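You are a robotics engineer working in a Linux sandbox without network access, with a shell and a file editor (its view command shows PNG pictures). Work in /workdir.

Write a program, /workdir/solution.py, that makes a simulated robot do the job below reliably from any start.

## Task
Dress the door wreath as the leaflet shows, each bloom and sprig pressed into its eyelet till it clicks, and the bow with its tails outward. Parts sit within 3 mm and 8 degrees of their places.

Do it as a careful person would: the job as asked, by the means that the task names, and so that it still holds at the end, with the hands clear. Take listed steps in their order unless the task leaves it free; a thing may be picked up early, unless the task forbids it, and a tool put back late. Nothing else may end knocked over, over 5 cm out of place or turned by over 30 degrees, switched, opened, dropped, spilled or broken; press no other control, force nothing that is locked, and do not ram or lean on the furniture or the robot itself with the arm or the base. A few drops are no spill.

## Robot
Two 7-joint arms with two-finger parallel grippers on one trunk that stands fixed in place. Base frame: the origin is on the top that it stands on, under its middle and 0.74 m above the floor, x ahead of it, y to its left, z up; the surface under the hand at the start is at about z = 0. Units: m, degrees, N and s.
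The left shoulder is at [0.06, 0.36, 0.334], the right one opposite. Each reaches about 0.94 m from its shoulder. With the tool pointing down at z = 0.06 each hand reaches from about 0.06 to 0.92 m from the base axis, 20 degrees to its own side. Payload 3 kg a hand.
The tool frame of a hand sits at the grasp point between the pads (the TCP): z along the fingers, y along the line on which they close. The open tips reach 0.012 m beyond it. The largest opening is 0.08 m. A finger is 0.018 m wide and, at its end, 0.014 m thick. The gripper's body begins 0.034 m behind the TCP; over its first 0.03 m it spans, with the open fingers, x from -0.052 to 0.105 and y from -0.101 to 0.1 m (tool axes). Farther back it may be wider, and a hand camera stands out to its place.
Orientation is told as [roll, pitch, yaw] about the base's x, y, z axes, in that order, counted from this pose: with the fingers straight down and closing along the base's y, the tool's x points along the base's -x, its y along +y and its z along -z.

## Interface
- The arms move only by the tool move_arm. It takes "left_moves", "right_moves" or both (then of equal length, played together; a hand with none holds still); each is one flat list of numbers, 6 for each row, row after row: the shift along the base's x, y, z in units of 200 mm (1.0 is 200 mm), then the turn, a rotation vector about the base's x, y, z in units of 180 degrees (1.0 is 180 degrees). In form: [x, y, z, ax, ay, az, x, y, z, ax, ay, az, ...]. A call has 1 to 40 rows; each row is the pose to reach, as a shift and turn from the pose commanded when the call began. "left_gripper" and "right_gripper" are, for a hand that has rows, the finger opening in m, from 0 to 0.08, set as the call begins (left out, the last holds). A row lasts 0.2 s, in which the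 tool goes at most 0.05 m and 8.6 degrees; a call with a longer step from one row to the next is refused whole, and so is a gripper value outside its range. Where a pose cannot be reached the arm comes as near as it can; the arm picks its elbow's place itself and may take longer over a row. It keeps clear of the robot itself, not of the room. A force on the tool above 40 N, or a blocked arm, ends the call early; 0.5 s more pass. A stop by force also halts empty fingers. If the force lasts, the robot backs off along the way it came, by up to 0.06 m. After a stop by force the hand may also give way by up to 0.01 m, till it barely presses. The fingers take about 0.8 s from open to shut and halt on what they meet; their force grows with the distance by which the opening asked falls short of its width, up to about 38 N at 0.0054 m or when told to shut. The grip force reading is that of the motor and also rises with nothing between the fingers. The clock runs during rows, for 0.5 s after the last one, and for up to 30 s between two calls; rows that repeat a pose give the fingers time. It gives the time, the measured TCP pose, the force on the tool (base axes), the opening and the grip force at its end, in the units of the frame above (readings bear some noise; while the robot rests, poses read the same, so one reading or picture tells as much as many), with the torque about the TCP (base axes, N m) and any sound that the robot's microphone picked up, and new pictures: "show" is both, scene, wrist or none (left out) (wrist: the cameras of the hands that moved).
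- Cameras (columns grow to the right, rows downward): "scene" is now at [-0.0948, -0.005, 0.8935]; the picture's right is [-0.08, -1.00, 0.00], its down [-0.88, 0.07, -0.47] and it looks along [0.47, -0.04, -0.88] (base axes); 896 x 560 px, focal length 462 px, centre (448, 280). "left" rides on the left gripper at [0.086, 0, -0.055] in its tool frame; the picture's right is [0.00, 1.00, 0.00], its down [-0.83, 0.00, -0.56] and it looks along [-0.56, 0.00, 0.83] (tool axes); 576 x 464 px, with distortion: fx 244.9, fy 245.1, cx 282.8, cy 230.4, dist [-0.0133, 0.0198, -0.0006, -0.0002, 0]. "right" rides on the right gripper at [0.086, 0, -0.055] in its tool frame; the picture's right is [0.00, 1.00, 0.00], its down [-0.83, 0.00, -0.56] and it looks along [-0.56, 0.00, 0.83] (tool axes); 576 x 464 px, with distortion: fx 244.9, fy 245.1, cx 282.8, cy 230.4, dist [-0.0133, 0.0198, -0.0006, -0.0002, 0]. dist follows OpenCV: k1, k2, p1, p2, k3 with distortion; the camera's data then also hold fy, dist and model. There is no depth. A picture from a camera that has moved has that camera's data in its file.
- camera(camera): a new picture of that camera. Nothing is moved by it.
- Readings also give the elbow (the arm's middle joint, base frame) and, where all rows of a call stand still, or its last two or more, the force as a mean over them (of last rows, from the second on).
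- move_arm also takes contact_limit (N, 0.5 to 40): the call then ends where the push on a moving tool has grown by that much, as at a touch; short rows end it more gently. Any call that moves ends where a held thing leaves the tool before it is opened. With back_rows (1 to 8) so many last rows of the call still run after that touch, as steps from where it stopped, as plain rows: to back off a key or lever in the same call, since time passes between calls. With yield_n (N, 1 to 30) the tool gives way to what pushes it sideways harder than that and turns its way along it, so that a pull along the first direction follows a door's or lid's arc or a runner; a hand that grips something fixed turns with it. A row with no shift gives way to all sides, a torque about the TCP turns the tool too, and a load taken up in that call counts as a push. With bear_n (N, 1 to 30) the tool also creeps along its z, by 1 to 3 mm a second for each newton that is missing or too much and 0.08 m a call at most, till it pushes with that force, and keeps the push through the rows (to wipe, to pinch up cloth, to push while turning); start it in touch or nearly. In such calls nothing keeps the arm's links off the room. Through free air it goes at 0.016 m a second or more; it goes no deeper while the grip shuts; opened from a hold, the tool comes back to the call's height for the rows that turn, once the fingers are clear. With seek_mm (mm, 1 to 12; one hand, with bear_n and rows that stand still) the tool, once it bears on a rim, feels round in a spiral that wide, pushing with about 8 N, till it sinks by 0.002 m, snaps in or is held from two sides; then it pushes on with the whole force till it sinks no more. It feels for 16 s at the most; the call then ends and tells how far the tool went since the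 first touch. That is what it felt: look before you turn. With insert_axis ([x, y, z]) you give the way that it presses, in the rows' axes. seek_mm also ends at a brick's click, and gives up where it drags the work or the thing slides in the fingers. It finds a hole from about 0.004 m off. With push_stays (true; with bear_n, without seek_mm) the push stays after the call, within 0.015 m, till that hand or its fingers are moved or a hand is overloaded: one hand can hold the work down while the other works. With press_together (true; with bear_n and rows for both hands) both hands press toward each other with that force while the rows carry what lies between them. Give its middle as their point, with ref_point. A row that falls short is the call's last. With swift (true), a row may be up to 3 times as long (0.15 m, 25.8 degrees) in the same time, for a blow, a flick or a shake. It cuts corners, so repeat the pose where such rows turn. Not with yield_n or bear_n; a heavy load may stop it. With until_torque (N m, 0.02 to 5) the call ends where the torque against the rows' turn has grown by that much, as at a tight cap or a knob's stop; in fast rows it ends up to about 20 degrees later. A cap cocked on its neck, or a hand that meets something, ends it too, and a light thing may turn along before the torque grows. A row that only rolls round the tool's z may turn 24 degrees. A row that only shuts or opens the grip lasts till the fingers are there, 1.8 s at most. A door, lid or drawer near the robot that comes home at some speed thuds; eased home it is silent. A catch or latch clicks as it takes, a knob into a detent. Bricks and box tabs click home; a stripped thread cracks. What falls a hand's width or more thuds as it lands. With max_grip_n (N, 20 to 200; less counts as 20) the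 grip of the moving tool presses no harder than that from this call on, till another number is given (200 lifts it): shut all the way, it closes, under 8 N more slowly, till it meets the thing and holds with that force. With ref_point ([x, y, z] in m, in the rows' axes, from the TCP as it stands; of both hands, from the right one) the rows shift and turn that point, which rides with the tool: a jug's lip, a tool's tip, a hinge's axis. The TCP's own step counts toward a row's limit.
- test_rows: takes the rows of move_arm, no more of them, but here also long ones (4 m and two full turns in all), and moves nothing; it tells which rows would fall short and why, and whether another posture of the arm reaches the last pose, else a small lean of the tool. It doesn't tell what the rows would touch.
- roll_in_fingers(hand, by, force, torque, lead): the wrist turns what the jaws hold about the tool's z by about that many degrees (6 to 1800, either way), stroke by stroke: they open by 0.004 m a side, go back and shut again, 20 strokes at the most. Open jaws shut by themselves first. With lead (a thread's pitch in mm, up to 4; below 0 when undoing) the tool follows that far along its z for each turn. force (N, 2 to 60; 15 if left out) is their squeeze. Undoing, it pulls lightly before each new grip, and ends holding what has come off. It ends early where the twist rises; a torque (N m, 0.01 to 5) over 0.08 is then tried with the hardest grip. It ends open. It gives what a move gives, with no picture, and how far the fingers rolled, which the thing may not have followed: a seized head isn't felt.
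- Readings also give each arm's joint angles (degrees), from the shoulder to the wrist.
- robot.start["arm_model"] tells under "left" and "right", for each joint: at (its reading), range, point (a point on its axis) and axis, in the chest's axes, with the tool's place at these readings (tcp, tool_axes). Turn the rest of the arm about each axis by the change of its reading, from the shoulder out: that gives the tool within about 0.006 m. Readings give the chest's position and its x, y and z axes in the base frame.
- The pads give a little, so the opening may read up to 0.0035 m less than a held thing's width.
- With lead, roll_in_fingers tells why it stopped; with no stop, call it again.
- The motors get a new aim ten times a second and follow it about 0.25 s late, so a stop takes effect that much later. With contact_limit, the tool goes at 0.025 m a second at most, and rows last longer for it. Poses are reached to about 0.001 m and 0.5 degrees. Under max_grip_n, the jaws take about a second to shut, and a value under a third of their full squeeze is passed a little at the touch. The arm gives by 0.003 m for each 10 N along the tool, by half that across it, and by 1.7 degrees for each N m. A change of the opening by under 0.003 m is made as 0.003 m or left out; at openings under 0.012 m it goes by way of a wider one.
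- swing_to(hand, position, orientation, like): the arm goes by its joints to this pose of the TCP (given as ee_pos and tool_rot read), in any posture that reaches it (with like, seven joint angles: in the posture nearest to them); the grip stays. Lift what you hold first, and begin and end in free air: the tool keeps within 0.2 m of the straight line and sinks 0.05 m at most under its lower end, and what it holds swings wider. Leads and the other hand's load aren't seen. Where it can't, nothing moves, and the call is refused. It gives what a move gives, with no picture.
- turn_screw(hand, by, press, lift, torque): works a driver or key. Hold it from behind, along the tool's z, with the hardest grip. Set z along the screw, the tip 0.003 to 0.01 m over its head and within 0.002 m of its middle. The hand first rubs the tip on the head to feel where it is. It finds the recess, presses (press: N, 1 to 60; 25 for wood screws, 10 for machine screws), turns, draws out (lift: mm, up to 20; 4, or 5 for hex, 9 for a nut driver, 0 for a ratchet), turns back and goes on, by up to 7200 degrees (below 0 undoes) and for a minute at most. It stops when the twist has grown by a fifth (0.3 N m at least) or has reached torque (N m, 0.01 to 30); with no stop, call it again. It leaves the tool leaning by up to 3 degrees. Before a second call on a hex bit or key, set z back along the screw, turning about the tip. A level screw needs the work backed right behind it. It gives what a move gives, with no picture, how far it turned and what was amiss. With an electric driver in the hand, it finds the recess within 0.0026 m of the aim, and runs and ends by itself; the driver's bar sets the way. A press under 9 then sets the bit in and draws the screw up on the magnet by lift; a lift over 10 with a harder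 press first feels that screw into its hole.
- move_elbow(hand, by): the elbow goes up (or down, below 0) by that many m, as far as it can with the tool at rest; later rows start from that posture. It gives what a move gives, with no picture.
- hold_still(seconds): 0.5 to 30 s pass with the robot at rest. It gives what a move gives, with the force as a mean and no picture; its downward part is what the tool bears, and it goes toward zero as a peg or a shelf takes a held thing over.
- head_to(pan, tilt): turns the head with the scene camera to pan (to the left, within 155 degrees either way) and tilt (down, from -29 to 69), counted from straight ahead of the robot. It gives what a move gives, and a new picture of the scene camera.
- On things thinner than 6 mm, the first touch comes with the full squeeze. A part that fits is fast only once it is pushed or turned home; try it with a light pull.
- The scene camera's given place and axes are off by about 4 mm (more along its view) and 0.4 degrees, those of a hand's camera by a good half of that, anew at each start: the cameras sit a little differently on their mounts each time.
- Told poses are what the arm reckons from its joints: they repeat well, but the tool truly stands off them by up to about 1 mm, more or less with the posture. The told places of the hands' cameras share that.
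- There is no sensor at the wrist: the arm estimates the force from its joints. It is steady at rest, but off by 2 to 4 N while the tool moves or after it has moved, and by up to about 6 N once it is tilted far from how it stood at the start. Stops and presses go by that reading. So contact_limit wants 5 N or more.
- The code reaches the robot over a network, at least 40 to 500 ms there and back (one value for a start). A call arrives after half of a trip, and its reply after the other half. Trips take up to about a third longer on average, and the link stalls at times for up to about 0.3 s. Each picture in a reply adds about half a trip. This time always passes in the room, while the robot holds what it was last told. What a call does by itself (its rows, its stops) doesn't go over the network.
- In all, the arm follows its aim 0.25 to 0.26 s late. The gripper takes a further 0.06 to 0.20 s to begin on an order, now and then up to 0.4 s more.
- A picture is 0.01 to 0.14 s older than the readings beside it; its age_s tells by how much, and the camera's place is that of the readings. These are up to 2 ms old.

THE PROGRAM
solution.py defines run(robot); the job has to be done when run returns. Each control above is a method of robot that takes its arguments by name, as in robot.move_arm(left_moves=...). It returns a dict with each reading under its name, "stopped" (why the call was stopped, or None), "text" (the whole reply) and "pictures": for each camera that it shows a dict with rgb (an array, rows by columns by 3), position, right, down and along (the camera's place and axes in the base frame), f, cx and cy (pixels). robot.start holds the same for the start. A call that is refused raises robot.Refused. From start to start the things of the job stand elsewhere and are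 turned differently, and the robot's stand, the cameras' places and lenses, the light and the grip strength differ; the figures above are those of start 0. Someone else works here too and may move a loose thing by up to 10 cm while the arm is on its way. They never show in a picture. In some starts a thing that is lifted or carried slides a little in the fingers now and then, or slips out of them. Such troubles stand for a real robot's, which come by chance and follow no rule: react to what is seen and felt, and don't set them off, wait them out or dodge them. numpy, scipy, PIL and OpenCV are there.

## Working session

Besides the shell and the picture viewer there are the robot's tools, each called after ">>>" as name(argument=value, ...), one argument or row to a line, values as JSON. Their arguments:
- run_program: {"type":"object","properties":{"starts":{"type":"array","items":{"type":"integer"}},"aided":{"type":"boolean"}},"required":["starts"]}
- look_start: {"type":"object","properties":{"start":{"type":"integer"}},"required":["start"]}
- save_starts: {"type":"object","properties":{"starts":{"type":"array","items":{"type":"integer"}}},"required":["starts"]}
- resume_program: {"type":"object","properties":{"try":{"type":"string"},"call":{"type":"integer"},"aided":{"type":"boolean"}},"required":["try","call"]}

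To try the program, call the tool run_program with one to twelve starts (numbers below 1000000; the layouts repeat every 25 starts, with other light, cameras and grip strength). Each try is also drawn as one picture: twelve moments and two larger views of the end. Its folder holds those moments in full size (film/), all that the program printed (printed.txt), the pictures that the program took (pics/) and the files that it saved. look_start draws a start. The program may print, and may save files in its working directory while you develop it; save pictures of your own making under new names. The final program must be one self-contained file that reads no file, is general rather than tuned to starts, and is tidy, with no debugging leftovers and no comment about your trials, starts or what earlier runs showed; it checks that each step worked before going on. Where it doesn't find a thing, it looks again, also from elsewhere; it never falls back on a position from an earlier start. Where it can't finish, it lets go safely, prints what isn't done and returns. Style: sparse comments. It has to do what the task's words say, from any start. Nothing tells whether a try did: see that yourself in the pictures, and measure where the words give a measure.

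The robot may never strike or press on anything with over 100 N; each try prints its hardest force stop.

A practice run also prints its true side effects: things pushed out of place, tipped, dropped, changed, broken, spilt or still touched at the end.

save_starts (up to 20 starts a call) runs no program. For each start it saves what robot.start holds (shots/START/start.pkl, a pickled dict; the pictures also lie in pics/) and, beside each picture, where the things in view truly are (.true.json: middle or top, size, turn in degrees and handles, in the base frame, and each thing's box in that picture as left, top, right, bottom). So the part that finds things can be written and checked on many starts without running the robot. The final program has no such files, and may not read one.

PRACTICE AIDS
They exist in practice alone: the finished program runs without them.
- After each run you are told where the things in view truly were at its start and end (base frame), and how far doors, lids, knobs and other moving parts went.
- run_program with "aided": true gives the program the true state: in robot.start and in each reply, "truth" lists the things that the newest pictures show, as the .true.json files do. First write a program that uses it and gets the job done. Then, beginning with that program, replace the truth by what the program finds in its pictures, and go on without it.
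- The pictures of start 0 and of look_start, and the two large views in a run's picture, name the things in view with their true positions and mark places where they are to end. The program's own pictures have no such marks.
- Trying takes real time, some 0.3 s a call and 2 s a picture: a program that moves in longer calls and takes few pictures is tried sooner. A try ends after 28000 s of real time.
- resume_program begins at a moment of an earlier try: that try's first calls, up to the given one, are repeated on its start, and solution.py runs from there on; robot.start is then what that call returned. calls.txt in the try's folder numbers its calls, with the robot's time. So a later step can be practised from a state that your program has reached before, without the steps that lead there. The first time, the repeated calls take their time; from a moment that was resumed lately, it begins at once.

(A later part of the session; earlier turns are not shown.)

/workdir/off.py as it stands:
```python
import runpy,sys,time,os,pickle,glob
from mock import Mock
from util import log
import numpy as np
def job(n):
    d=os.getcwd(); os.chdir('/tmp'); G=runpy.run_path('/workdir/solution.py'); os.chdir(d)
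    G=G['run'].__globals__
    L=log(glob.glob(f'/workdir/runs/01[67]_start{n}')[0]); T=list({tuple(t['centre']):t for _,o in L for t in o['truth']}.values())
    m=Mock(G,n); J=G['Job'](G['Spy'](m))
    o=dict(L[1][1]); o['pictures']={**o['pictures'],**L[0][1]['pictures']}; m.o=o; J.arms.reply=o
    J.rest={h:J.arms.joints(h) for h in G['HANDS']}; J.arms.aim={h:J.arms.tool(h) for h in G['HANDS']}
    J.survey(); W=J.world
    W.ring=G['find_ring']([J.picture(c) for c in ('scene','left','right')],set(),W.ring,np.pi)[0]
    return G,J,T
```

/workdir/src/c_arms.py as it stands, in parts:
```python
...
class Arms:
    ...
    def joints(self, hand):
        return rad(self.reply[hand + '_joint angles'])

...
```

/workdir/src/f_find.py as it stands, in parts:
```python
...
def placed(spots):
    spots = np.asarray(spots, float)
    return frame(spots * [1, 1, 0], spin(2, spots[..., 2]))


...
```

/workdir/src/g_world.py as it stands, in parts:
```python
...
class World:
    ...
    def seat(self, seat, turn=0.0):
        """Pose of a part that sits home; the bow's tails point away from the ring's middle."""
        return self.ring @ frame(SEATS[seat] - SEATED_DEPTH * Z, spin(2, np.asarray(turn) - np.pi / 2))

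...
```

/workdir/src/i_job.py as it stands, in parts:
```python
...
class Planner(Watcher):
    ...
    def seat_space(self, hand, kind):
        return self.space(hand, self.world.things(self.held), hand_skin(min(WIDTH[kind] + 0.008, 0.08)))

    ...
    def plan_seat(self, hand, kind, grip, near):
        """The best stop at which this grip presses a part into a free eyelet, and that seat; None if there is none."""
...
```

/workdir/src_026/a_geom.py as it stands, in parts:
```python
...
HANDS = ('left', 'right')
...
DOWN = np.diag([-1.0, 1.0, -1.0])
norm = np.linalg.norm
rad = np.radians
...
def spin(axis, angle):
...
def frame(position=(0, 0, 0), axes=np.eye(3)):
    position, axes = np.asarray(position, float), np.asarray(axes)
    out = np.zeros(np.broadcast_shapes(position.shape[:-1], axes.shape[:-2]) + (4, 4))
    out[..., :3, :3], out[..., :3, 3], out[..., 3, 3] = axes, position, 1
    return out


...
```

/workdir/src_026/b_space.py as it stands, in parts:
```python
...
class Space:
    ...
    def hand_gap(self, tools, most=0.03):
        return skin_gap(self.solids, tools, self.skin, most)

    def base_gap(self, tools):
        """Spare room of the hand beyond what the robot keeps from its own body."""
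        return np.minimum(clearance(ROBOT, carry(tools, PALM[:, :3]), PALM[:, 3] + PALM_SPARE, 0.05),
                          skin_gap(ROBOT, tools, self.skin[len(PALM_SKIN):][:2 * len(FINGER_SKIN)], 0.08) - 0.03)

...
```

>>> run_program(
  starts=[45,32,47,48,49,36,46,55,68,44,25,29],
  aided=true,
)

```text
start 45: the program ran to its end; ended at 745 s after 449 calls; force stops 0; side effects: none; picture: runs/028_start45/film.png
truly, at the start (base frame, m): wreath ring middle [0.371, 0.133, 0.01], turned -90.0 degrees; leaf sprig middle [0.321, 0.568, 0.018], turned 42.0 degrees; wreath rose middle [0.257, -0.078, 0.027], turned -90.0 degrees; pompom flower middle [0.329, -0.222, 0.025], turned -90.0 degrees; wreath rose middle [0.262, 0.323, 0.027], turned -89.0 degrees; leaf sprig middle [0.406, 0.396, 0.025], turned -89.0 degrees; wreath rose middle [0.329, -0.15, 0.027], turned -90.0 degrees; pompom flower middle [0.262, 0.395, 0.025], turned -89.0 degrees; wreath rose middle [0.405, 0.468, 0.027], turned -89.0 degrees; leaf sprig middle [0.329, -0.078, 0.025], turned -90.0 degrees; pompom flower middle [0.334, 0.324, 0.025], turned -89.0 degrees; wreath rose middle [0.257, -0.222, 0.027], turned -90.0 degrees; leaf sprig middle [0.401, -0.15, 0.025], turned -90.0 degrees; wreath rose middle [0.334, 0.396, 0.027], turned -89.0 degrees; pompom flower middle [0.183, -0.126, 0.019], turned -84.0 degrees; wreath rose middle [0.401, -0.078, 0.027], turned -90.0 degrees
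truly, at the end (base frame, m): wreath ring middle [0.369, 0.133, 0.01], turned -90.0 degrees; leaf sprig middle [0.402, 0.018, 0.027], turned 56.0 degrees; wreath rose middle [0.288, 0.221, 0.029], turned -97.0 degrees; pompom flower middle [0.319, 0.018, 0.027], turned -128.0 degrees; wreath rose middle [0.362, 0.247, 0.029], turned -92.0 degrees; leaf sprig middle [0.256, 0.196, 0.027], turned -90.0 degrees; wreath rose middle [0.434, 0.046, 0.029], turned -104.0 degrees; pompom flower middle [0.32, 0.248, 0.027], turned -4.0 degrees; wreath rose middle [0.287, 0.044, 0.029], turned -121.0 degrees; leaf sprig middle [0.255, 0.07, 0.027], turned -84.0 degrees; wreath rose middle [0.472, 0.152, 0.029], turned -49.0 degrees; pompom flower middle [0.466, 0.193, 0.027], turned -135.0 degrees; wreath rose middle [0.434, 0.219, 0.029], turned -113.0 degrees; leaf sprig middle [0.403, 0.247, 0.027], turned 28.0 degrees; wreath rose middle [0.36, 0.019, 0.029], turned -64.0 degrees; pompom flower middle [0.465, 0.072, 0.027], turned -140.0 degrees

start 32: the program ran to its end; ended at 808 s after 421 calls; force stops 0; side effects: none; picture: runs/028_start32/film.png
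truly, at the start (base frame, m): wreath ring middle [0.362, -0.18, 0.01], turned -86.0 degrees; leaf sprig middle [0.336, 0.179, 0.025], turned -88.0 degrees; wreath rose middle [0.257, -0.378, 0.027], turned -90.0 degrees; pompom flower middle [0.329, -0.522, 0.025], turned -90.0 degrees; wreath rose middle [0.27, 0.032, 0.027], turned -88.0 degrees; leaf sprig middle [0.411, 0.11, 0.025], turned -88.0 degrees; wreath rose middle [0.329, -0.45, 0.027], turned -90.0 degrees; pompom flower middle [0.148, 0.075, 0.019], turned 64.0 degrees; wreath rose middle [0.408, 0.182, 0.027], turned -88.0 degrees; leaf sprig middle [0.329, -0.378, 0.025], turned -90.0 degrees; wreath rose middle [0.147, 0.141, 0.021], turned 90.0 degrees; pompom flower middle [0.342, 0.035, 0.025], turned -88.0 degrees; wreath rose middle [0.257, -0.522, 0.027], turned -90.0 degrees; leaf sprig middle [0.401, -0.45, 0.025], turned -90.0 degrees; wreath rose middle [0.339, 0.107, 0.027], turned -88.0 degrees; wreath rose middle [0.401, -0.378, 0.027], turned -90.0 degrees
truly, at the end (base frame, m): wreath ring middle [0.366, -0.185, 0.01], turned -87.0 degrees; leaf sprig middle [0.405, -0.298, 0.027], turned -89.0 degrees; wreath rose middle [0.289, -0.277, 0.029], turned -124.0 degrees; pompom flower middle [0.311, -0.073, 0.027], turned 67.0 degrees; wreath rose middle [0.435, -0.269, 0.029], turned -158.0 degrees; leaf sprig middle [0.249, -0.128, 0.027], turned -165.0 degrees; wreath rose middle [0.353, -0.072, 0.029], turned -45.0 degrees; pompom flower middle [0.46, -0.12, 0.027], turned 128.0 degrees; wreath rose middle [0.468, -0.161, 0.029], turned -126.0 degrees; leaf sprig middle [0.255, -0.253, 0.027], turned -122.0 degrees; wreath rose middle [0.47, -0.2, 0.029], turned 14.0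 degrees; pompom flower middle [0.322, -0.303, 0.027], turned -153.0 degrees; wreath rose middle [0.426, -0.095, 0.029], turned 159.0 degrees; leaf sprig middle [0.394, -0.07, 0.027], turned -116.0 degrees; wreath rose middle [0.363, -0.3, 0.029], turned -133.0 degrees; pompom flower middle [0.465, -0.241, 0.027], turned -171.0 degrees

start 47: the program ran to its end; ended at 853 s after 437 calls; force stops 0; side effects: none; picture: runs/028_start47/film.png
truly, at the start (base frame, m): wreath ring middle [0.354, 0.121, 0.01], turned -88.0 degrees; leaf sprig middle [0.329, 0.472, 0.025], turned -90.0 degrees; wreath rose middle [0.255, -0.089, 0.027], turned -87.0 degrees; pompom flower middle [0.334, -0.229, 0.025], turned -87.0 degrees; wreath rose middle [0.257, 0.328, 0.027], turned -90.0 degrees; leaf sprig middle [0.401, 0.4, 0.025], turned -90.0 degrees; wreath rose middle [0.331, -0.158, 0.027], turned -87.0 degrees; wreath rose middle [0.401, 0.472, 0.027], turned -90.0 degrees; leaf sprig middle [0.327, -0.086, 0.025], turned -87.0 degrees; wreath rose middle [0.257, 0.472, 0.027], turned -90.0 degrees; pompom flower middle [0.329, 0.328, 0.025], turned -90.0 degrees; wreath rose middle [0.174, -0.136, 0.021], turned -119.0 degrees; leaf sprig middle [0.403, -0.154, 0.025], turned -87.0 degrees; wreath rose middle [0.329, 0.4, 0.027], turned -90.0 degrees; pompom flower middle [0.259, -0.161, 0.025], turned -87.0 degrees; wreath rose middle [0.399, -0.082, 0.027], turned -87.0 degrees
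truly, at the end (base frame, m): wreath ring middle [0.355, 0.119, 0.01], turned -88.0 degrees; leaf sprig middle [0.242, 0.053, 0.027], turned 140.0 degrees; wreath rose middle [0.271, 0.205, 0.029], turned -73.0 degrees; pompom flower middle [0.308, 0.003, 0.027], turned -152.0 degrees; wreath rose middle [0.343, 0.233, 0.029], turned -86.0 degrees; leaf sprig middle [0.391, 0.006, 0.027], turned -102.0 degrees; wreath rose middle [0.35, 0.005, 0.029], turned -74.0 degrees; pompom flower middle [0.449, 0.182, 0.027], turned 74.0 degrees; wreath rose middle [0.458, 0.102, 0.029], turned -143.0 degrees; leaf sprig middle [0.239, 0.179, 0.027], turned -55.0 degrees; wreath rose middle [0.457, 0.142, 0.029], turned -35.0 degrees; pompom flower middle [0.302, 0.233, 0.027], turned 0.0 degrees; wreath rose middle [0.417, 0.208, 0.029], turned -162.0 degrees; leaf sprig middle [0.385, 0.234, 0.027], turned -39.0 degrees; wreath rose middle [0.421, 0.034, 0.029], turned -142.0 degrees; pompom flower middle [0.453, 0.061, 0.027], turned -100.0 degrees

start 48: the program ran to its end; ended at 720 s after 433 calls; force stops 0; side effects: none; picture: runs/028_start48/film.png
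truly, at the start (base frame, m): wreath ring middle [0.358, -0.079, 0.01], turned 3.0 degrees; leaf sprig middle [0.34, 0.322, 0.013], turned 68.0 degrees; wreath rose middle [0.268, -0.287, 0.027], turned -89.0 degrees; pompom flower middle [0.343, -0.43, 0.025], turned -89.0 degrees; wreath rose middle [0.257, 0.128, 0.027], turned -90.0 degrees; leaf sprig middle [0.401, 0.2, 0.025], turned -90.0 degrees; wreath rose middle [0.341, -0.358, 0.027], turned -89.0 degrees; pompom flower middle [0.117, 0.208, 0.019], turned 118.0 degrees; wreath rose middle [0.401, 0.272, 0.027], turned -90.0 degrees; leaf sprig middle [0.34, -0.286, 0.025], turned -89.0 degrees; wreath rose middle [0.257, 0.272, 0.027], turned -90.0 degrees; pompom flower middle [0.329, 0.128, 0.025], turned -90.0 degrees; wreath rose middle [0.271, -0.431, 0.027], turned -89.0 degrees; leaf sprig middle [0.413, -0.356, 0.025], turned -89.0 degrees; wreath rose middle [0.329, 0.2, 0.027], turned -90.0 degrees; pompom flower middle [0.171, -0.311, 0.019], turned -155.0 degrees
truly, at the end (base frame, m): wreath ring middle [0.356, -0.077, 0.01], turned 4.0 degrees; leaf sprig middle [0.468, -0.035, 0.027], turned -58.0 degrees; wreath rose middle [0.274, -0.164, 0.029], turned -18.0 degrees; pompom flower middle [0.474, -0.118, 0.027], turned 22.0 degrees; wreath rose middle [0.265, -0.019, 0.029], turned -23.0 degrees; leaf sprig middle [0.427, -0.186, 0.027], turned -68.0 degrees; wreath rose middle [0.47, -0.077, 0.029], turned -54.0 degrees; pompom flower middle [0.289, 0.015, 0.027], turned 9.0 degrees; wreath rose middle [0.368, 0.027, 0.029], turned -69.0 degrees; leaf sprig middle [0.301, -0.195, 0.027], turned -63.0 degrees; wreath rose middle [0.329, 0.025, 0.029], turned -71.0 degrees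; pompom flower middle [0.409, 0.024, 0.027], turned -106.0 degrees; wreath rose middle [0.438, -0.006, 0.029], turned -23.0 degrees; leaf sprig middle [0.24, -0.052, 0.027], turned -153.0 degrees; wreath rose middle [0.243, -0.093, 0.029], turned 125.0 degrees; pompom flower middle [0.245, -0.134, 0.027], turned 166.0 degrees

start 49: the program ran to its end; ended at 825 s after 509 calls; force stops 0; side effects: none; picture: runs/028_start49/film.png
truly, at the start (base frame, m): wreath ring middle [0.348, -0.181, 0.01], turned -91.0 degrees; leaf sprig middle [0.334, 0.269, 0.018], turned -12.0 degrees; wreath rose middle [0.257, -0.378, 0.027], turned -90.0 degrees; pompom flower middle [0.329, -0.522, 0.025], turned -90.0 degrees; wreath rose middle [0.257, 0.028, 0.027], turned -90.0 degrees; leaf sprig middle [0.401, 0.1, 0.025], turned -90.0 degrees; wreath rose middle [0.329, -0.45, 0.027], turned -90.0 degrees; pompom flower middle [0.091, 0.052, 0.019], turned 145.0 degrees; wreath rose middle [0.401, 0.172, 0.027], turned -90.0 degrees; leaf sprig middle [0.329, -0.378, 0.025], turned -90.0 degrees; wreath rose middle [0.166, 0.108, 0.021], turned -31.0 degrees; pompom flower middle [0.329, 0.028, 0.025], turned -90.0 degrees; leaf sprig middle [0.401, -0.45, 0.025], turned -90.0 degrees; wreath rose middle [0.329, 0.1, 0.027], turned -90.0 degrees; wreath rose middle [0.401, -0.378, 0.027], turned -90.0 degrees; wreath bow middle [0.463, 0.1, 0.021], turned -90.0 degrees
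truly, at the end (base frame, m): wreath ring middle [0.35, -0.187, 0.01], turned -92.0 degrees; leaf sprig middle [0.379, -0.303, 0.027], turned -128.0 degrees; wreath rose middle [0.266, -0.272, 0.029], turned -116.0 degrees; pompom flower middle [0.444, -0.251, 0.027], turned -123.0 degrees; wreath rose middle [0.338, -0.301, 0.029], turned -138.0 degrees; leaf sprig middle [0.234, -0.246, 0.027], turned 127.0 degrees; wreath rose middle [0.411, -0.276, 0.029], turned -45.0 degrees; pompom flower middle [0.305, -0.07, 0.027], turned -180.0 degrees; wreath rose middle [0.452, -0.21, 0.029], turned -100.0 degrees; leaf sprig middle [0.388, -0.074, 0.027], turned -106.0 degrees; wreath rose middle [0.454, -0.171, 0.029], turned -133.0 degrees; pompom flower middle [0.296, -0.3, 0.027], turned -85.0 degrees; wreath rose middle [0.418, -0.103, 0.029], turned 158.0 degrees; leaf sprig middle [0.238, -0.12, 0.027], turned 90.0 degrees; wreath rose middle [0.346, -0.073, 0.029], turned -137.0 degrees; pompom flower middle [0.449, -0.13, 0.027], turned 101.0 degrees
Setback: the right arm refused its way

start 36: the program ran to its end; ended at 873 s after 517 calls; force stops 0; side effects: none; picture: runs/028_start36/film.png
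truly, at the start (base frame, m): wreath ring middle [0.326, -0.225, 0.01], turned -90.0 degrees; leaf sprig middle [0.279, 0.122, 0.025], turned -90.0 degrees; pompom flower middle [0.291, -0.58, 0.025], turned -88.0 degrees; wreath rose middle [0.207, -0.022, 0.027], turned -90.0 degrees; leaf sprig middle [0.215, 0.22, 0.018], turned -169.0 degrees; wreath rose middle [0.288, -0.508, 0.027], turned -88.0 degrees; pompom flower middle [0.089, 0.046, 0.019], turned 176.0 degrees; wreath rose middle [0.351, 0.122, 0.027], turned -90.0 degrees; leaf sprig middle [0.286, -0.436, 0.025], turned -88.0 degrees; wreath rose middle [0.089, 0.12, 0.021], turned -150.0 degrees; pompom flower middle [0.279, -0.022, 0.025], turned -90.0 degrees; leaf sprig middle [0.36, -0.506, 0.025], turned -88.0 degrees; wreath rose middle [0.279, 0.05, 0.027], turned -90.0 degrees; wreath rose middle [0.358, -0.434, 0.027], turned -88.0 degrees; wreath bow middle [0.481, 0.108, 0.024], turned -57.0 degrees; bloom and sprig board middle [0.324, -0.507, 0.009], turned -88.0 degrees
truly, at the end (base frame, m): wreath ring middle [0.324, -0.231, 0.01], turned -91.0 degrees; leaf sprig middle [0.211, -0.167, 0.027], turned -158.0 degrees; wreath rose middle [0.242, -0.318, 0.029], turned -70.0 degrees; pompom flower middle [0.275, -0.115, 0.027], turned 30.0 degrees; wreath rose middle [0.317, -0.116, 0.029], turned -129.0 degrees; leaf sprig middle [0.358, -0.117, 0.027], turned -108.0 degrees; wreath rose middle [0.387, -0.318, 0.029], turned -78.0 degrees; pompom flower middle [0.273, -0.345, 0.027], turned 95.0 degrees; wreath rose middle [0.427, -0.212, 0.029], turned -162.0 degrees; leaf sprig middle [0.209, -0.292, 0.027], turned -99.0 degrees; wreath rose middle [0.427, -0.251, 0.029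], turned 31.0 degrees; pompom flower middle [0.42, -0.292, 0.027], turned 157.0 degrees; wreath rose middle [0.389, -0.144, 0.029], turned -176.0 degrees; leaf sprig middle [0.356, -0.345, 0.027], turned -53.0 degrees; wreath rose middle [0.314, -0.345, 0.029], turned -20.0 degrees; pompom flower middle [0.421, -0.171, 0.027], turned 149.0 degrees
Setback: the left hand does not get down to the sprig

start 46: the program ran to its end; ended at 2104 s after 989 calls; force stops 0; side effects: none; picture: runs/028_start46/film.png
truly, at the start (base frame, m): wreath ring middle [0.308, -0.226, 0.01], turned -89.0 degrees; leaf sprig middle [0.281, 0.155, 0.025], turned -158.0 degrees; pompom flower middle [0.279, -0.581, 0.025], turned -92.0 degrees; wreath rose middle [0.207, -0.022, 0.027], turned -90.0 degrees; leaf sprig middle [0.476, 0.144, 0.013], turned -59.0 degrees; wreath rose middle [0.282, -0.509, 0.027], turned -92.0 degrees; pompom flower middle [0.109, 0.018, 0.019], turned -122.0 degrees; wreath rose middle [0.351, 0.122, 0.027], turned -90.0 degrees; leaf sprig middle [0.285, -0.437, 0.025], turned -92.0 degrees; wreath rose middle [0.207, 0.122, 0.027], turned -90.0 degrees; pompom flower middle [0.279, -0.022, 0.025], turned -90.0 degrees; leaf sprig middle [0.354, -0.512, 0.025], turned -92.0 degrees; wreath rose middle [0.279, 0.05, 0.027], turned -90.0 degrees; wreath rose middle [0.357, -0.44, 0.027], turned -92.0 degrees; wreath bow middle [0.413, 0.05, 0.021], turned -90.0 degrees; door wreath leaflet middle [0.577, -0.29, 0.133], turned -89.0 degrees
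truly, at the end (base frame, m): wreath ring middle [0.307, -0.228, 0.01], turned -89.0 degrees; leaf sprig middle [0.339, -0.113, 0.027], turned 108.0 degrees; wreath rose middle [0.41, -0.246, 0.029], turned -148.0 degrees; pompom flower middle [0.256, -0.113, 0.027], turned 68.0 degrees; wreath rose middle [0.298, -0.114, 0.029], turned -129.0 degrees; leaf sprig middle [0.342, -0.342, 0.027], turned -167.0 degrees; wreath rose middle [0.372, -0.314, 0.029], turned -70.0 degrees; pompom flower middle [0.403, -0.166, 0.027], turned -78.0 degrees; wreath rose middle [0.225, -0.14, 0.029], turned -145.0 degrees; leaf sprig middle [0.192, -0.166, 0.027], turned 2.0 degrees; wreath rose middle [0.41, -0.207, 0.029], turned -63.0 degrees; pompom flower middle [0.259, -0.343, 0.027], turned -79.0 degrees; wreath rose middle [0.371, -0.14, 0.029], turned -135.0 degrees; leaf sprig middle [0.194, -0.292, 0.027], turned 77.0 degrees; wreath rose middle [0.3, -0.342, 0.029], turned -99.0 degrees; pompom flower middle [0.404, -0.287, 0.027], turned 50.0 degrees
Setback: the sprig does not go in
Setback: the sprig does not go in
Setback: the sprig does not go in

start 55: the program ran to its end; ended at 1136 s after 559 calls; force stops 0; side effects: none; picture: runs/028_start55/film.png
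truly, at the start (base frame, m): wreath ring middle [0.309, -0.23, 0.01], turned -92.0 degrees; leaf sprig middle [0.279, 0.127, 0.025], turned -88.0 degrees; pompom flower middle [0.282, -0.585, 0.025], turned -89.0 degrees; wreath rose middle [0.212, -0.019, 0.027], turned -88.0 degrees; leaf sprig middle [0.416, -0.055, 0.013], turned 158.0 degrees; wreath rose middle [0.28, -0.513, 0.027], turned -89.0 degrees; pompom flower middle [0.061, 0.07, 0.019], turned -105.0 degrees; wreath rose middle [0.351, 0.13, 0.027], turned -88.0 degrees; leaf sprig middle [0.344, -0.637, 0.013], turned 174.0 degrees; wreath rose middle [0.207, 0.125, 0.027], turned -88.0 degrees; pompom flower middle [0.284, -0.017, 0.025], turned -88.0 degrees; leaf sprig middle [0.352, -0.512, 0.025], turned -89.0 degrees; wreath rose middle [0.282, 0.055, 0.027], turned -88.0 degrees; wreath rose middle [0.35, -0.44, 0.027], turned -89.0 degrees; wreath bow middle [0.416, 0.06, 0.021], turned -88.0 degrees; door wreath leaflet middle [0.586, -0.174, 0.133], turned -91.0 degrees
truly, at the end (base frame, m): wreath ring middle [0.31, -0.232, 0.01], turned -91.0 degrees; leaf sprig middle [0.195, -0.292, 0.027], turned 29.0 degrees; wreath rose middle [0.414, -0.214, 0.029], turned 155.0 degrees; pompom flower middle [0.258, -0.346, 0.027], turned -6.0 degrees; wreath rose middle [0.305, -0.118, 0.029], turned -178.0 degrees; leaf sprig middle [0.346, -0.118, 0.027], turned 34.0 degrees; wreath rose middle [0.373, -0.32, 0.029], turned -4.0 degrees; pompom flower middle [0.408, -0.173, 0.027], turned -143.0 degrees; wreath rose middle [0.231, -0.142, 0.029], turned -154.0 degrees; leaf sprig middle [0.341, -0.347, 0.027], turned -30.0 degrees; wreath rose middle [0.413, -0.254, 0.029], turned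 -109.0 degrees; pompom flower middle [0.263, -0.116, 0.027], turned -91.0 degrees; wreath rose middle [0.377, -0.146, 0.029], turned -26.0 degrees; leaf sprig middle [0.198, -0.167, 0.027], turned 121.0 degrees; wreath rose middle [0.3, -0.346, 0.029], turned -113.0 degrees; pompom flower middle [0.405, -0.294, 0.027], turned -155.0 degrees
Setback: the pompom is not where it was seen

start 68: the program ran to its end; ended at 784 s after 446 calls; force stops 0; side effects: none; picture: runs/028_start68/film.png
truly, at the start (base frame, m): wreath ring middle [0.33, 0.027, 0.01], turned -85.0 degrees; leaf sprig middle [0.329, 0.372, 0.025], turned -90.0 degrees; wreath rose middle [0.257, -0.178, 0.027], turned -90.0 degrees; pompom flower middle [0.329, -0.322, 0.025], turned -90.0 degrees; wreath rose middle [0.257, 0.228, 0.027], turned -90.0 degrees; leaf sprig middle [0.401, 0.3, 0.025], turned -90.0 degrees; wreath rose middle [0.329, -0.25, 0.027], turned -90.0 degrees; pompom flower middle [0.257, 0.3, 0.025], turned -90.0 degrees; wreath rose middle [0.401, 0.372, 0.027], turned -90.0 degrees; leaf sprig middle [0.329, -0.178, 0.025], turned -90.0 degrees; wreath rose middle [0.175, 0.325, 0.021], turned -134.0 degrees; pompom flower middle [0.329, 0.228, 0.025], turned -90.0 degrees; wreath rose middle [0.167, -0.273, 0.021], turned -88.0 degrees; leaf sprig middle [0.404, -0.37, 0.013], turned 165.0 degrees; wreath rose middle [0.329, 0.3, 0.027], turned -90.0 degrees; pompom flower middle [0.19, -0.199, 0.019], turned 27.0 degrees
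truly, at the end (base frame, m): wreath ring middle [0.332, 0.035, 0.01], turned -85.0 degrees; leaf sprig middle [0.213, 0.088, 0.027], turned -37.0 degrees; wreath rose middle [0.258, -0.06, 0.029], turned -53.0 degrees; pompom flower middle [0.292, -0.084, 0.027], turned -64.0 degrees; wreath rose middle [0.404, -0.047, 0.029], turned -177.0 degrees; leaf sprig middle [0.356, 0.151, 0.027], turned -95.0 degrees; wreath rose middle [0.314, 0.147, 0.029], turned -78.0 degrees; pompom flower middle [0.273, 0.145, 0.027], turned 160.0 degrees; wreath rose middle [0.433, 0.063, 0.029], turned 160.0 degrees; leaf sprig middle [0.224, -0.038, 0.027], turned -112.0 degrees; wreath rose middle [0.244, 0.116, 0.029], turned -177.0 degrees; pompom flower middle [0.433, -0.018, 0.027], turned -72.0 degrees; wreath rose middle [0.334, -0.08, 0.029], turned -147.0 degrees; leaf sprig middle [0.375, -0.077, 0.027], turned 108.0 degrees; wreath rose middle [0.389, 0.127, 0.029], turned -117.0 degrees; pompom flower middle [0.423, 0.103, 0.027], turned -36.0 degrees

start 44: the program ran to its end; ended at 910 s after 493 calls; force stops 0; side effects: none; picture: runs/028_start44/film.png
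truly, at the start (base frame, m): wreath ring middle [0.362, 0.03, 0.01], turned -92.0 degrees; leaf sprig middle [0.299, 0.469, 0.018], turned -167.0 degrees; wreath rose middle [0.257, -0.178, 0.027], turned -90.0 degrees; pompom flower middle [0.329, -0.322, 0.025], turned -90.0 degrees; wreath rose middle [0.257, 0.228, 0.027], turned -90.0 degrees; leaf sprig middle [0.401, 0.3, 0.025], turned -90.0 degrees; wreath rose middle [0.329, -0.25, 0.027], turned -90.0 degrees; pompom flower middle [0.157, 0.252, 0.019], turned 9.0 degrees; wreath rose middle [0.401, 0.372, 0.027], turned -90.0 degrees; leaf sprig middle [0.329, -0.178, 0.025], turned -90.0 degrees; wreath rose middle [0.084, 0.189, 0.021], turned -128.0 degrees; pompom flower middle [0.329, 0.228, 0.025], turned -90.0 degrees; wreath rose middle [0.257, -0.322, 0.027], turned -90.0 degrees; leaf sprig middle [0.401, -0.25, 0.025], turned -90.0 degrees; wreath rose middle [0.329, 0.3, 0.027], turned -90.0 degrees; pompom flower middle [0.172, -0.277, 0.019], turned 172.0 degrees
truly, at the end (base frame, m): wreath ring middle [0.364, 0.032, 0.01], turned -93.0 degrees; leaf sprig middle [0.402, 0.145, 0.027], turned -59.0 degrees; wreath rose middle [0.466, 0.008, 0.029], turned -34.0 degrees; pompom flower middle [0.463, 0.088, 0.027], turned -64.0 degrees; wreath rose middle [0.424, -0.057, 0.029], turned 144.0 degrees; leaf sprig middle [0.247, -0.025, 0.027], turned -88.0 degrees; wreath rose middle [0.432, 0.116, 0.029], turned -122.0 degrees; pompom flower middle [0.309, -0.08, 0.027], turned 31.0 degrees; wreath rose middle [0.287, 0.124, 0.029], turned -118.0 degrees; leaf sprig middle [0.253, 0.1, 0.027], turned -175.0 degrees; wreath rose middle [0.467, 0.047, 0.029], turned -96.0 degrees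; pompom flower middle [0.32, 0.15, 0.027], turned -111.0 degrees; wreath rose middle [0.35, -0.081, 0.029], turned -118.0 degrees; leaf sprig middle [0.392, -0.083, 0.027], turned 154.0 degrees; wreath rose middle [0.361, 0.146, 0.029], turned -144.0 degrees; pompom flower middle [0.457, -0.033, 0.027], turned 159.0 degrees

start 25: the program ran to its end; ended at 806 s after 474 calls; force stops 0; side effects: none; picture: runs/028_start25/film.png
truly, at the start (base frame, m): wreath ring middle [0.337, 0.011, 0.01], turned -91.0 degrees; leaf sprig middle [0.342, 0.468, 0.018], turned -111.0 degrees; wreath rose middle [0.259, -0.181, 0.027], turned -90.0 degrees; pompom flower middle [0.33, -0.325, 0.025], turned -90.0 degrees; wreath rose middle [0.259, 0.227, 0.027], turned -90.0 degrees; leaf sprig middle [0.403, 0.299, 0.025], turned -90.0 degrees; wreath rose middle [0.33, -0.253, 0.027], turned -90.0 degrees; pompom flower middle [0.259, 0.299, 0.025], turned -90.0 degrees; wreath rose middle [0.403, 0.371, 0.027], turned -90.0 degrees; leaf sprig middle [0.264, -0.423, 0.018], turned -143.0 degrees; wreath rose middle [0.161, 0.269, 0.021], turned 74.0 degrees; pompom flower middle [0.331, 0.227, 0.025], turned -90.0 degrees; wreath rose middle [0.186, -0.301, 0.021], turned 152.0 degrees; leaf sprig middle [0.402, -0.254, 0.025], turned -90.0 degrees; wreath rose middle [0.331, 0.299, 0.027], turned -90.0 degrees; pompom flower middle [0.176, -0.225, 0.019], turned 13.0 degrees
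truly, at the end (base frame, m): wreath ring middle [0.336, 0.011, 0.01], turned -90.0 degrees; leaf sprig middle [0.369, -0.103, 0.027], turned -150.0 degrees; wreath rose middle [0.254, -0.077, 0.029], turned -53.0 degrees; pompom flower middle [0.433, 0.071, 0.027], turned 10.0 degrees; wreath rose middle [0.329, 0.125, 0.029], turned 167.0 degrees; leaf sprig middle [0.222, -0.051, 0.027], turned -146.0 degrees; wreath rose middle [0.4, -0.076, 0.029], turned -1.0 degrees; pompom flower middle [0.287, 0.127, 0.027], turned 1.0 degrees; wreath rose middle [0.255, 0.1, 0.029], turned -139.0 degrees; leaf sprig middle [0.37, 0.125, 0.027], turned 10.0 degrees; wreath rose middle [0.439, 0.03, 0.029], turned 38.0 degrees; pompom flower middle [0.432, -0.05, 0.027], turned -170.0 degrees; wreath rose middle [0.327, -0.103, 0.029], turned 120.0 degrees; leaf sprig middle [0.223, 0.075, 0.027], turned -81.0 degrees; wreath rose middle [0.401, 0.097, 0.029], turned 154.0 degrees; pompom flower middle [0.286, -0.104, 0.027], turned 110.0 degrees

start 29: the program ran to its end; ended at 748 s after 439 calls; force stops 0; side effects: none; picture: runs/028_start29/film.png
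truly, at the start (base frame, m): wreath ring middle [0.31, 0.03, 0.01], turned 88.0 degrees; leaf sprig middle [0.329, 0.372, 0.025], turned -90.0 degrees; wreath rose middle [0.264, -0.175, 0.027], turned -92.0 degrees; pompom flower middle [0.332, -0.321, 0.025], turned -92.0 degrees; wreath rose middle [0.257, 0.228, 0.027], turned -90.0 degrees; leaf sprig middle [0.401, 0.3, 0.025], turned -90.0 degrees; wreath rose middle [0.334, -0.249, 0.027], turned -92.0 degrees; pompom flower middle [0.199, 0.304, 0.014], turned 100.0 degrees; wreath rose middle [0.401, 0.372, 0.027], turned -90.0 degrees; leaf sprig middle [0.336, -0.177, 0.025], turned -92.0 degrees; wreath rose middle [0.257, 0.372, 0.027], turned -90.0 degrees; pompom flower middle [0.329, 0.228, 0.025], turned -90.0 degrees; wreath rose middle [0.184, -0.278, 0.021], turned 26.0 degrees; leaf sprig middle [0.406, -0.251, 0.025], turned -92.0 degrees; wreath rose middle [0.329, 0.3, 0.027], turned -90.0 degrees; pompom flower middle [0.193, -0.202, 0.019], turned -123.0 degrees
truly, at the end (base frame, m): wreath ring middle [0.308, 0.035, 0.01], turned 87.0 degrees; leaf sprig middle [0.425, 0.092, 0.027], turned -163.0 degrees; wreath rose middle [0.394, 0.119, 0.029], turned 7.0 degrees; pompom flower middle [0.352, -0.083, 0.027], turned -39.0 degrees; wreath rose middle [0.24, -0.049, 0.029], turned -90.0 degrees; leaf sprig middle [0.419, -0.034, 0.027], turned -135.0 degrees; wreath rose middle [0.322, 0.148, 0.029], turned -156.0 degrees; pompom flower middle [0.215, 0.1, 0.027], turned -178.0 degrees; wreath rose middle [0.205, 0.02, 0.029], turned -71.0 degrees; leaf sprig middle [0.269, -0.078, 0.027], turned -140.0 degrees; wreath rose middle [0.207, 0.059, 0.029], turned -55.0 degrees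; pompom flower middle [0.209, -0.021, 0.027], turned -61.0 degrees; wreath rose middle [0.311, -0.08, 0.029], turned -13.0 degrees; leaf sprig middle [0.281, 0.15, 0.027], turned 34.0 degrees; wreath rose middle [0.248, 0.125, 0.029], turned -108.0 degrees; pompom flower middle [0.364, 0.147, 0.027], turned -154.0 degrees
```

```bash
cd /workdir; ./S 28 4; X="REFUSED" ./K 28 46 20 250 | cut -c1-140 | grep -v "check_ring\|go {6" | head -70
```

```text
== 028_start25 17 seated; seeks 0; downs 2; refused 1; END t 805.9 calls 474
== 028_start29 17 seated; seeks 3; downs 1; refused 0; END t 747.7 calls 439
== 028_start32 17 seated; seeks 1; downs 0; refused 2; END t 808.1 calls 421
== 028_start36 17 seated; seeks 3; downs 2; refused 2; END t 873.1 calls 517
#162 t303 fit_next: Setback the left hand does not get down to the sprig
== 028_start44 17 seated; seeks 3; downs 3; refused 1; END t 909.5 calls 493
== 028_start45 17 seated; seeks 1; downs 1; refused 2; END t 745.0 calls 449
== 028_start46 17 seated; seeks 1; downs 20; refused 6; END t 2103.8 calls 989
#275 t605 fit_next: Setback the sprig does not go in
#414 t913 fit_next: Setback the sprig does not go in
#552 t1226 fit_next: Setback the sprig does not go in
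== 028_start47 17 seated; seeks 0; downs 1; refused 3; END t 852.3 calls 437
== 028_start48 17 seated; seeks 3; downs 1; refused 0; END t 720.0 calls 433
== 028_start49 17 seated; seeks 2; downs 3; refused 5; END t 824.5 calls 509
#287 t482 fit_next: Setback the right arm refused its way
== 028_start55 17 seated; seeks 1; downs 3; refused 9; END t 1135.2 calls 559
#331 t677 measure: Setback the pompom is not where it was seen
== 028_start68 17 seated; seeks 3; downs 1; refused 0; END t 783.4 calls 446
#25 calibrate leaflet [480.1 -294.6] ring [298. -226.2] x [-0.3 0.7 -2.4 -2.4 -1.4 6.2 -0.1 -0.2 0.9 -7.4 -0.1 4.6 1. 0. -4.8] px 0.22 n 91
#30 measure bow tilt 0 /0 err [-0.5 0.3 0.5] at [424 50 31] fits [0.94 0.95] pic 11
#30 plan_grip left lean -15 slant 15 cost 3.8
#37 measure bow tilt 0 /0 err [-0.5 0.2 0.5] at [424 50 31] fits [0.94 0.95 0.94] pic 12
#39 measure bow tilt 0 /0 err [-0.4 0.2 0.5] at [424 50 31] fits [0.94 0.95 0.94 0.94] pic 13
#44 feel tilt 0 /0 err [0.3 -0.5 0.5] turn 0.2 fit 0.83 w 70.1 pic 14
#48 feel tilt 1 turn 0.7 fit 0.84 w 70.1 pic 15
#49 feel tilt 1 /0 err [-0.1 -0.4 1.1] turn 0.3 fit 0.85 w 70.1 pic 16
#50 feel tilt 0 /1 err [0.4 0.2 0.6] turn 0.4 fit 0.85 w 70.1 pic 17
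 go {7} ok False off [0. 0.3 4.8] F [1.5 -1.1 0.6] 
 go {'seek_mm': 4} ok False off [1.6 -0.4 -6.5] F [-0.6 0.7 1.2] 
#53 enter True seat 0 depth 6.2 cost 3.1 slant 15
 go {26} ok True off [0.1 -0.5 7.5] F [-2.2 8.1 18.2] snap
#58 press seat 0 bow ==========
#65 measure sprig tilt 0 /0 err [-1.6 0.7 -5. ] at [279 155 26] fits [0.7 0.69] pic 20
#65 plan_grip right lean -10 slant 10 cost 3.3
#67 measure sprig tilt 0 /0 err [-1.1 -0.3 -4.1] at [279 154 27] fits [0.67 0.76 0.7 ] pic 21
#69 measure sprig tilt 0 /0 err [-0.9 -0.7 -3.6] at [280 154 27] fits [0.66 0.77 0.77 0.72] pic 22
#74 feel tilt 1 /1 err [0.1 -0.6 -0.3] turn 0.6 fit 0.87 w 34.0 pic 23
#77 feel tilt 1 /1 err [-1.1 0.2 -0.2] turn 0.4 fit 0.88 w 34.0 pic 24
#78 feel tilt 0 /1 err [-1.6 -0.1 -0.6] turn 0.2 fit 0.87 w 33.8 pic 25
 go {7} ok True off [-0.2 0.2 1.5] F [-0.8 1.2 3.2] 
#80 enter True seat 10 depth 3.0 cost 2.2 slant 10
 go {26} ok True off [0.2 0.1 6.5] F [-5.9 -2.8 19.6] snap
#85 press seat 10 sprig ==========
#89 measure sprig tilt 55 /55 err [-0.4 -0.3 -0.5] at [480 143 16] fits [0.82 0.8 ] pic 28
#89 plan_grip right lean 45 slant 11 cost 3.5
#91 measure sprig tilt 54 /55 err [-0.3 -0.3 -0.6] at [481 143 16] fits [0.82 0.81 0.82] pic 29
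#93 measure sprig tilt 54 /55 err [-0.3 -0.4 -0.5] at [481 143 16] fits [0.82 0.8 0.82 0.83] pic 30
#98 feel tilt 54 /55 err [-0.8 0.5 0.4] turn 0.7 fit 0.85 w 33.6 pic 31
#106 set_down at [280. 248.2 25.4] tilt 1
#110 measure sprig tilt 0 /0 err [-0.7 -0.5 -0.6] at [280 248 24] fits [0.82 0.82] pic 34
#110 plan_grip right lean -10 slant 10 cost 1.1
#112 measure sprig tilt 0 /0 err [-0.9 -0.6 -0.7] at [280 248 24] fits [0.82 0.81 0.81] pic 35
#114 measure sprig tilt 0 /0 err [-1. -0.5 -0.6] at [280 248 24] fits [0.82 0.8 0.81 0.79] pic 36
#119 feel tilt 0 /1 err [-0.6 -0.3 0.7] turn 0.4 fit 0.86 w 34.0 pic 37
#123 feel tilt 0 /1 err [-0.5 -0.4 -0.1] turn 0.3 fit 0.90 w 34.0 pic 38
#124 feel tilt 0 /1 err [0.1 0.3 -0.2] turn 0.2 fit 0.87 w 34.0 pic 39
 go {7} ok True off [0. 0.5 0.9] F [-2.2 -1.1 4.6] 
#126 enter True seat 9 depth 3.6 cost 3.0 slant 10
 go {26} ok False off [0. 0.1 7.1] F [-1.6 -1.6 3.1] snap
#131 press seat 9 sprig ==========
#131 plan_grip right lean -5 slant 5 cost 2.6
#134 measure sprig tilt 0 /0 err [0.2 -0.5 -0.5] at [285 -437 31] fits [0.82] pic 41
#136 measure sprig tilt 0 /0 err [-0. -0.7 -0.5] at [285 -437 31] fits [0.82 0.8 ] pic 42
#141 feel tilt 1 /1 err [-0.6 -0. -0.2] turn 0.8 fit 0.88 w 33.4 pic 43
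#144 feel tilt 0 /1 err [0.3 -0.3 0. ] turn 0.2 fit 0.86 w 33.4 pic 44
#145 feel tilt 0 /1 err [-0. 0.4 0.5] turn 0.4 fit 0.86 w 33.4 pic 45
 go {7} ok True off [0.4 -0.4 0.8] F [-1.1 -1.6 3.7] 
#147 enter True seat 2 depth 3.7 cost 2.7 slant 5
 go {26} ok True off [0.1 0.2 7.1] F [-1.1 -2.2 26.3] snap
#152 press seat 2 sprig ==========
#152 plan_grip right lean -5 slant 5 cost 2.3
#155 measure sprig tilt 0 /0 err [0.2 -0. -0.5] at [354 -512 31] fits [0.82] pic 47
#157 measure sprig tilt 0 /0 err [0.4 -0.3 -0.5] at [354 -512 31] fits [0.82 0.81] pic 48
#162 feel tilt 1 /1 err [0.2 0.1 0.4] turn 1.4 fit 0.88 w 34.0 pic 49
#174 set_down at [300. -232.2 25.1] tilt 0
#182 measure sprig tilt 0 /0 err [-0.1 -0.1 -0.6] at [299 -233 24] fits [0.82 0.82] pic 52
#182 plan_grip left lean -20 slant 20 cost 1.6
#184 measure sprig tilt 0 /0 err [-0.2 -0.2 -0.6] at [299 -233 24] fits [0.82 0.82 0.77] pic 53
#186 measure sprig tilt 0 /0 err [-0.3 -0.1 -0.7] at [299 -233 24] fits [0.82 0.82 0.77 0.8 ] pic 54
#191 feel tilt 2 /2 err [-0.3 -0.5 -0.5] turn 1.8 fit 0.77 w 33.6 pic 55
#198 set_down at [300. -232. 25.1] tilt 0
#202 measure sprig tilt 0 /0 err [-0. -0.2 -0.6] at [300 -232 24] fits [0.81 0.82] pic 58
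#202 plan_grip left lean -20 slant 20 cost 1.7
#204 measure sprig tilt 0 /0 err [-0.1 -0.2 -0.6] at [299 -232 24] fits [0.82 0.82 0.78] pic 59
#206 measure sprig tilt 0 /0 err [-0.1 -0.3 -0.6] at [299 -232 24] fits [0.82 0.82 0.78 0.81] pic 60
#211 feel tilt 1 /2 err [-0.5 -0.1 0.1] turn 1.3 fit 0.80 w 33.8 pic 61
#218 set_down at [419.9 248.5 25.3] tilt 1
#226 measure sprig tilt 0 /0 err [-0.2 -0. -0.6] at [419 248 24] fits [0.8 0.81] pic 64
```

```bash
cd /workdir && grep "plan_grip\|enter (" runs/028_start46/dev.txt | sed -n 26,40p | cut -c1-120; cat > t.py <<'E'
from off import *
G,J,T=job(21); globals().update({k:v for k,v in G.items() if k[0]!='_' and k not in('run',)}); W=J.world; m=J.robot.r
W.ring=placed([.298,-.2262,rad(181)]); W.filled={0,2,9,10}
print(W.seat(1)[:3,3],[np.round(p.centre[:2],2).tolist() for p in W.parts if norm(p.centre-W.seat(1)[:3,3])<.25])
for hand in HANDS:
  sp=J.seat_space(hand,'sprig'); seat=W.seat(1,rad(np.arange(0,360,5)))
  for lean in range(-35,61,10):
    out='%s lean %d:'%(hand,lean)
    for across,deep in ((0,.0065),(-.006,.0065),(.006,.0065),(0,.0095)):
        axes=spin(1,rad(lean))@DOWN
        grip=frame(0.022*Z-across*axes[:,0]-deep*axes[:,2],axes)
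        b,g=sp.base_gap(seat@grip),sp.hand_gap(seat@grip,.012); v=np.minimum(b,g-.0015)
        pl=J.plan_seat(hand,'sprig',grip,J.arms.joints(hand))
        out+='  %5.1f (t%3d) %s'%(v.max()*1e3,v.argmax()*5,'%.1f'%pl[0].cost if pl else '---')
    print(out)
E
python t.py
```

```text
#615 t1380 plan_grip (0.6s) left lean -20 slant 20 cost 1.7 q [   0   12   12  139    2   47 -168]
#635 t1423 plan_grip (0.7s) left lean -20 slant 20 cost 1.7 q [   3   11    8  141   11   45 -159]
#655 t1466 plan_grip (1.1s) left lean -20 slant 20 cost 1.7 q [  34   16    9  129   11   51 -153]
#671 t1499 enter (0.4s) True seat 1 depth 3.0 cost 5.3 slant 20
#676 t1507 plan_grip (1.3s) left lean -10 slant 10 cost 1.8 q [  19    1   19  153   -7   34 -194]
#691 t1537 enter (0.2s) True seat 4 depth 3.3 cost 1.7 slant 10
#696 t1545 plan_grip (1.3s) left lean -10 slant 10 cost 2.0 q [  38  -13   24  171    5   30 -199]
#711 t1573 enter (0.2s) True seat 16 depth 3.0 cost 1.7 slant 10
#716 t1581 plan_grip (0.9s) right lean -15 slant 15 cost 3.5 q [  -2    7  -38  158 -160  -30    0]
#736 t1621 enter (0.3s) True seat 15 depth 3.6 cost 2.1 slant 15
#741 t1629 plan_grip (1.5s) left lean -25 slant 25 cost 2.8 q [ 63  67  13  51 -32  41  42]
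#764 t1678 enter (0.4s) True seat 3 depth 3.2 cost 3.2 slant 25
#777 t1703 plan_grip (0.9s) right lean -25 slant 25 cost 3.1 q [  24   17   53  142   -6   51 -154]
#798 t1743 enter (0.2s) True seat 14 depth 3.0 cost 2.7 slant 25
#806 t1760 plan_grip (0.5s) right lean 50 slant 50 cost 6.2 q [-64  -3   1 168   0  64   0]
[ 0.1945 -0.2909  0.0085] [[0.36, -0.45], [0.22, -0.44], [0.29, -0.52], [0.29, -0.44], [0.12, -0.48]]
left lean -35:   -3.7 (t155) ---   -4.5 (t 85) ---    1.7 (t155) 3.1   -1.8 (t155) ---
left lean -25:   -0.4 (t 75) ---   -2.7 (t 70) ---    2.4 (t150) 3.0    0.8 (t 75) 3.7
left lean -15:   -0.8 (t150) ---   -0.5 (t 80) ---   -0.3 (t140) ---   -1.4 (t150) ---
left lean -5:   -4.3 (t140) ---   -3.0 (t 90) ---   -8.8 (t140) ---   -4.3 (t140) ---
left lean 5:  -14.8 (t 95) ---   -9.0 (t140) ---  -17.1 (t255) ---  -15.1 (t 95) ---
left lean 15:  -11.8 (t255) ---  -15.8 (t255) ---   -7.8 (t340) ---  -11.5 (t255) ---
left lean 25:   -2.1 (t340) ---   -6.6 (t340) ---   -2.7 (t250) ---   -1.3 (t340) ---
left lean 35:   -1.1 (t245) ---    2.4 (t340) 3.9   -4.5 (t240) ---    1.4 (t250) 3.1
left lean 45:   -1.7 (t240) ---    1.8 (t340) 3.2   -5.9 (t235) ---    0.4 (t240) 3.0
left lean 55:   -4.9 (t335) ---   -2.8 (t335) ---   -7.0 (t265) ---   -3.5 (t265) ---
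right lean -35:   -3.7 (t155) ---   -4.5 (t 85) ---    1.7 (t155) 5.6   -1.8 (t155) ---
right lean -25:   -0.4 (t 75) ---   -2.7 (t 70) ---    2.4 (t150) ---    0.8 (t 75) ---
right lean -15:   -0.8 (t150) ---   -0.5 (t 80) ---   -0.3 (t140) ---   -1.4 (t150) ---
right lean -5:   -4.3 (t140) ---   -3.0 (t 90) ---   -8.8 (t140) ---   -4.3 (t140) ---
right lean 5:  -14.8 (t 95) ---   -9.0 (t140) ---  -17.1 (t255) ---  -15.1 (t 95) ---
right lean 15:  -11.8 (t255) ---  -15.8 (t255) ---   -7.8 (t340) ---  -11.5 (t255) ---
right lean 25:   -2.1 (t340) ---   -6.6 (t340) ---   -2.7 (t250) ---   -1.3 (t340) ---
right lean 35:   -1.1 (t245) ---    2.4 (t340) 7.2   -4.5 (t240) ---    1.4 (t250) ---
right lean 45:   -1.7 (t240) ---    1.8 (t340) ---   -5.9 (t235) ---    0.4 (t240) 3.2
right lean 55:   -4.9 (t335) ---   -2.8 (t335) ---   -7.0 (t265) ---   -3.5 (t265) ---
```

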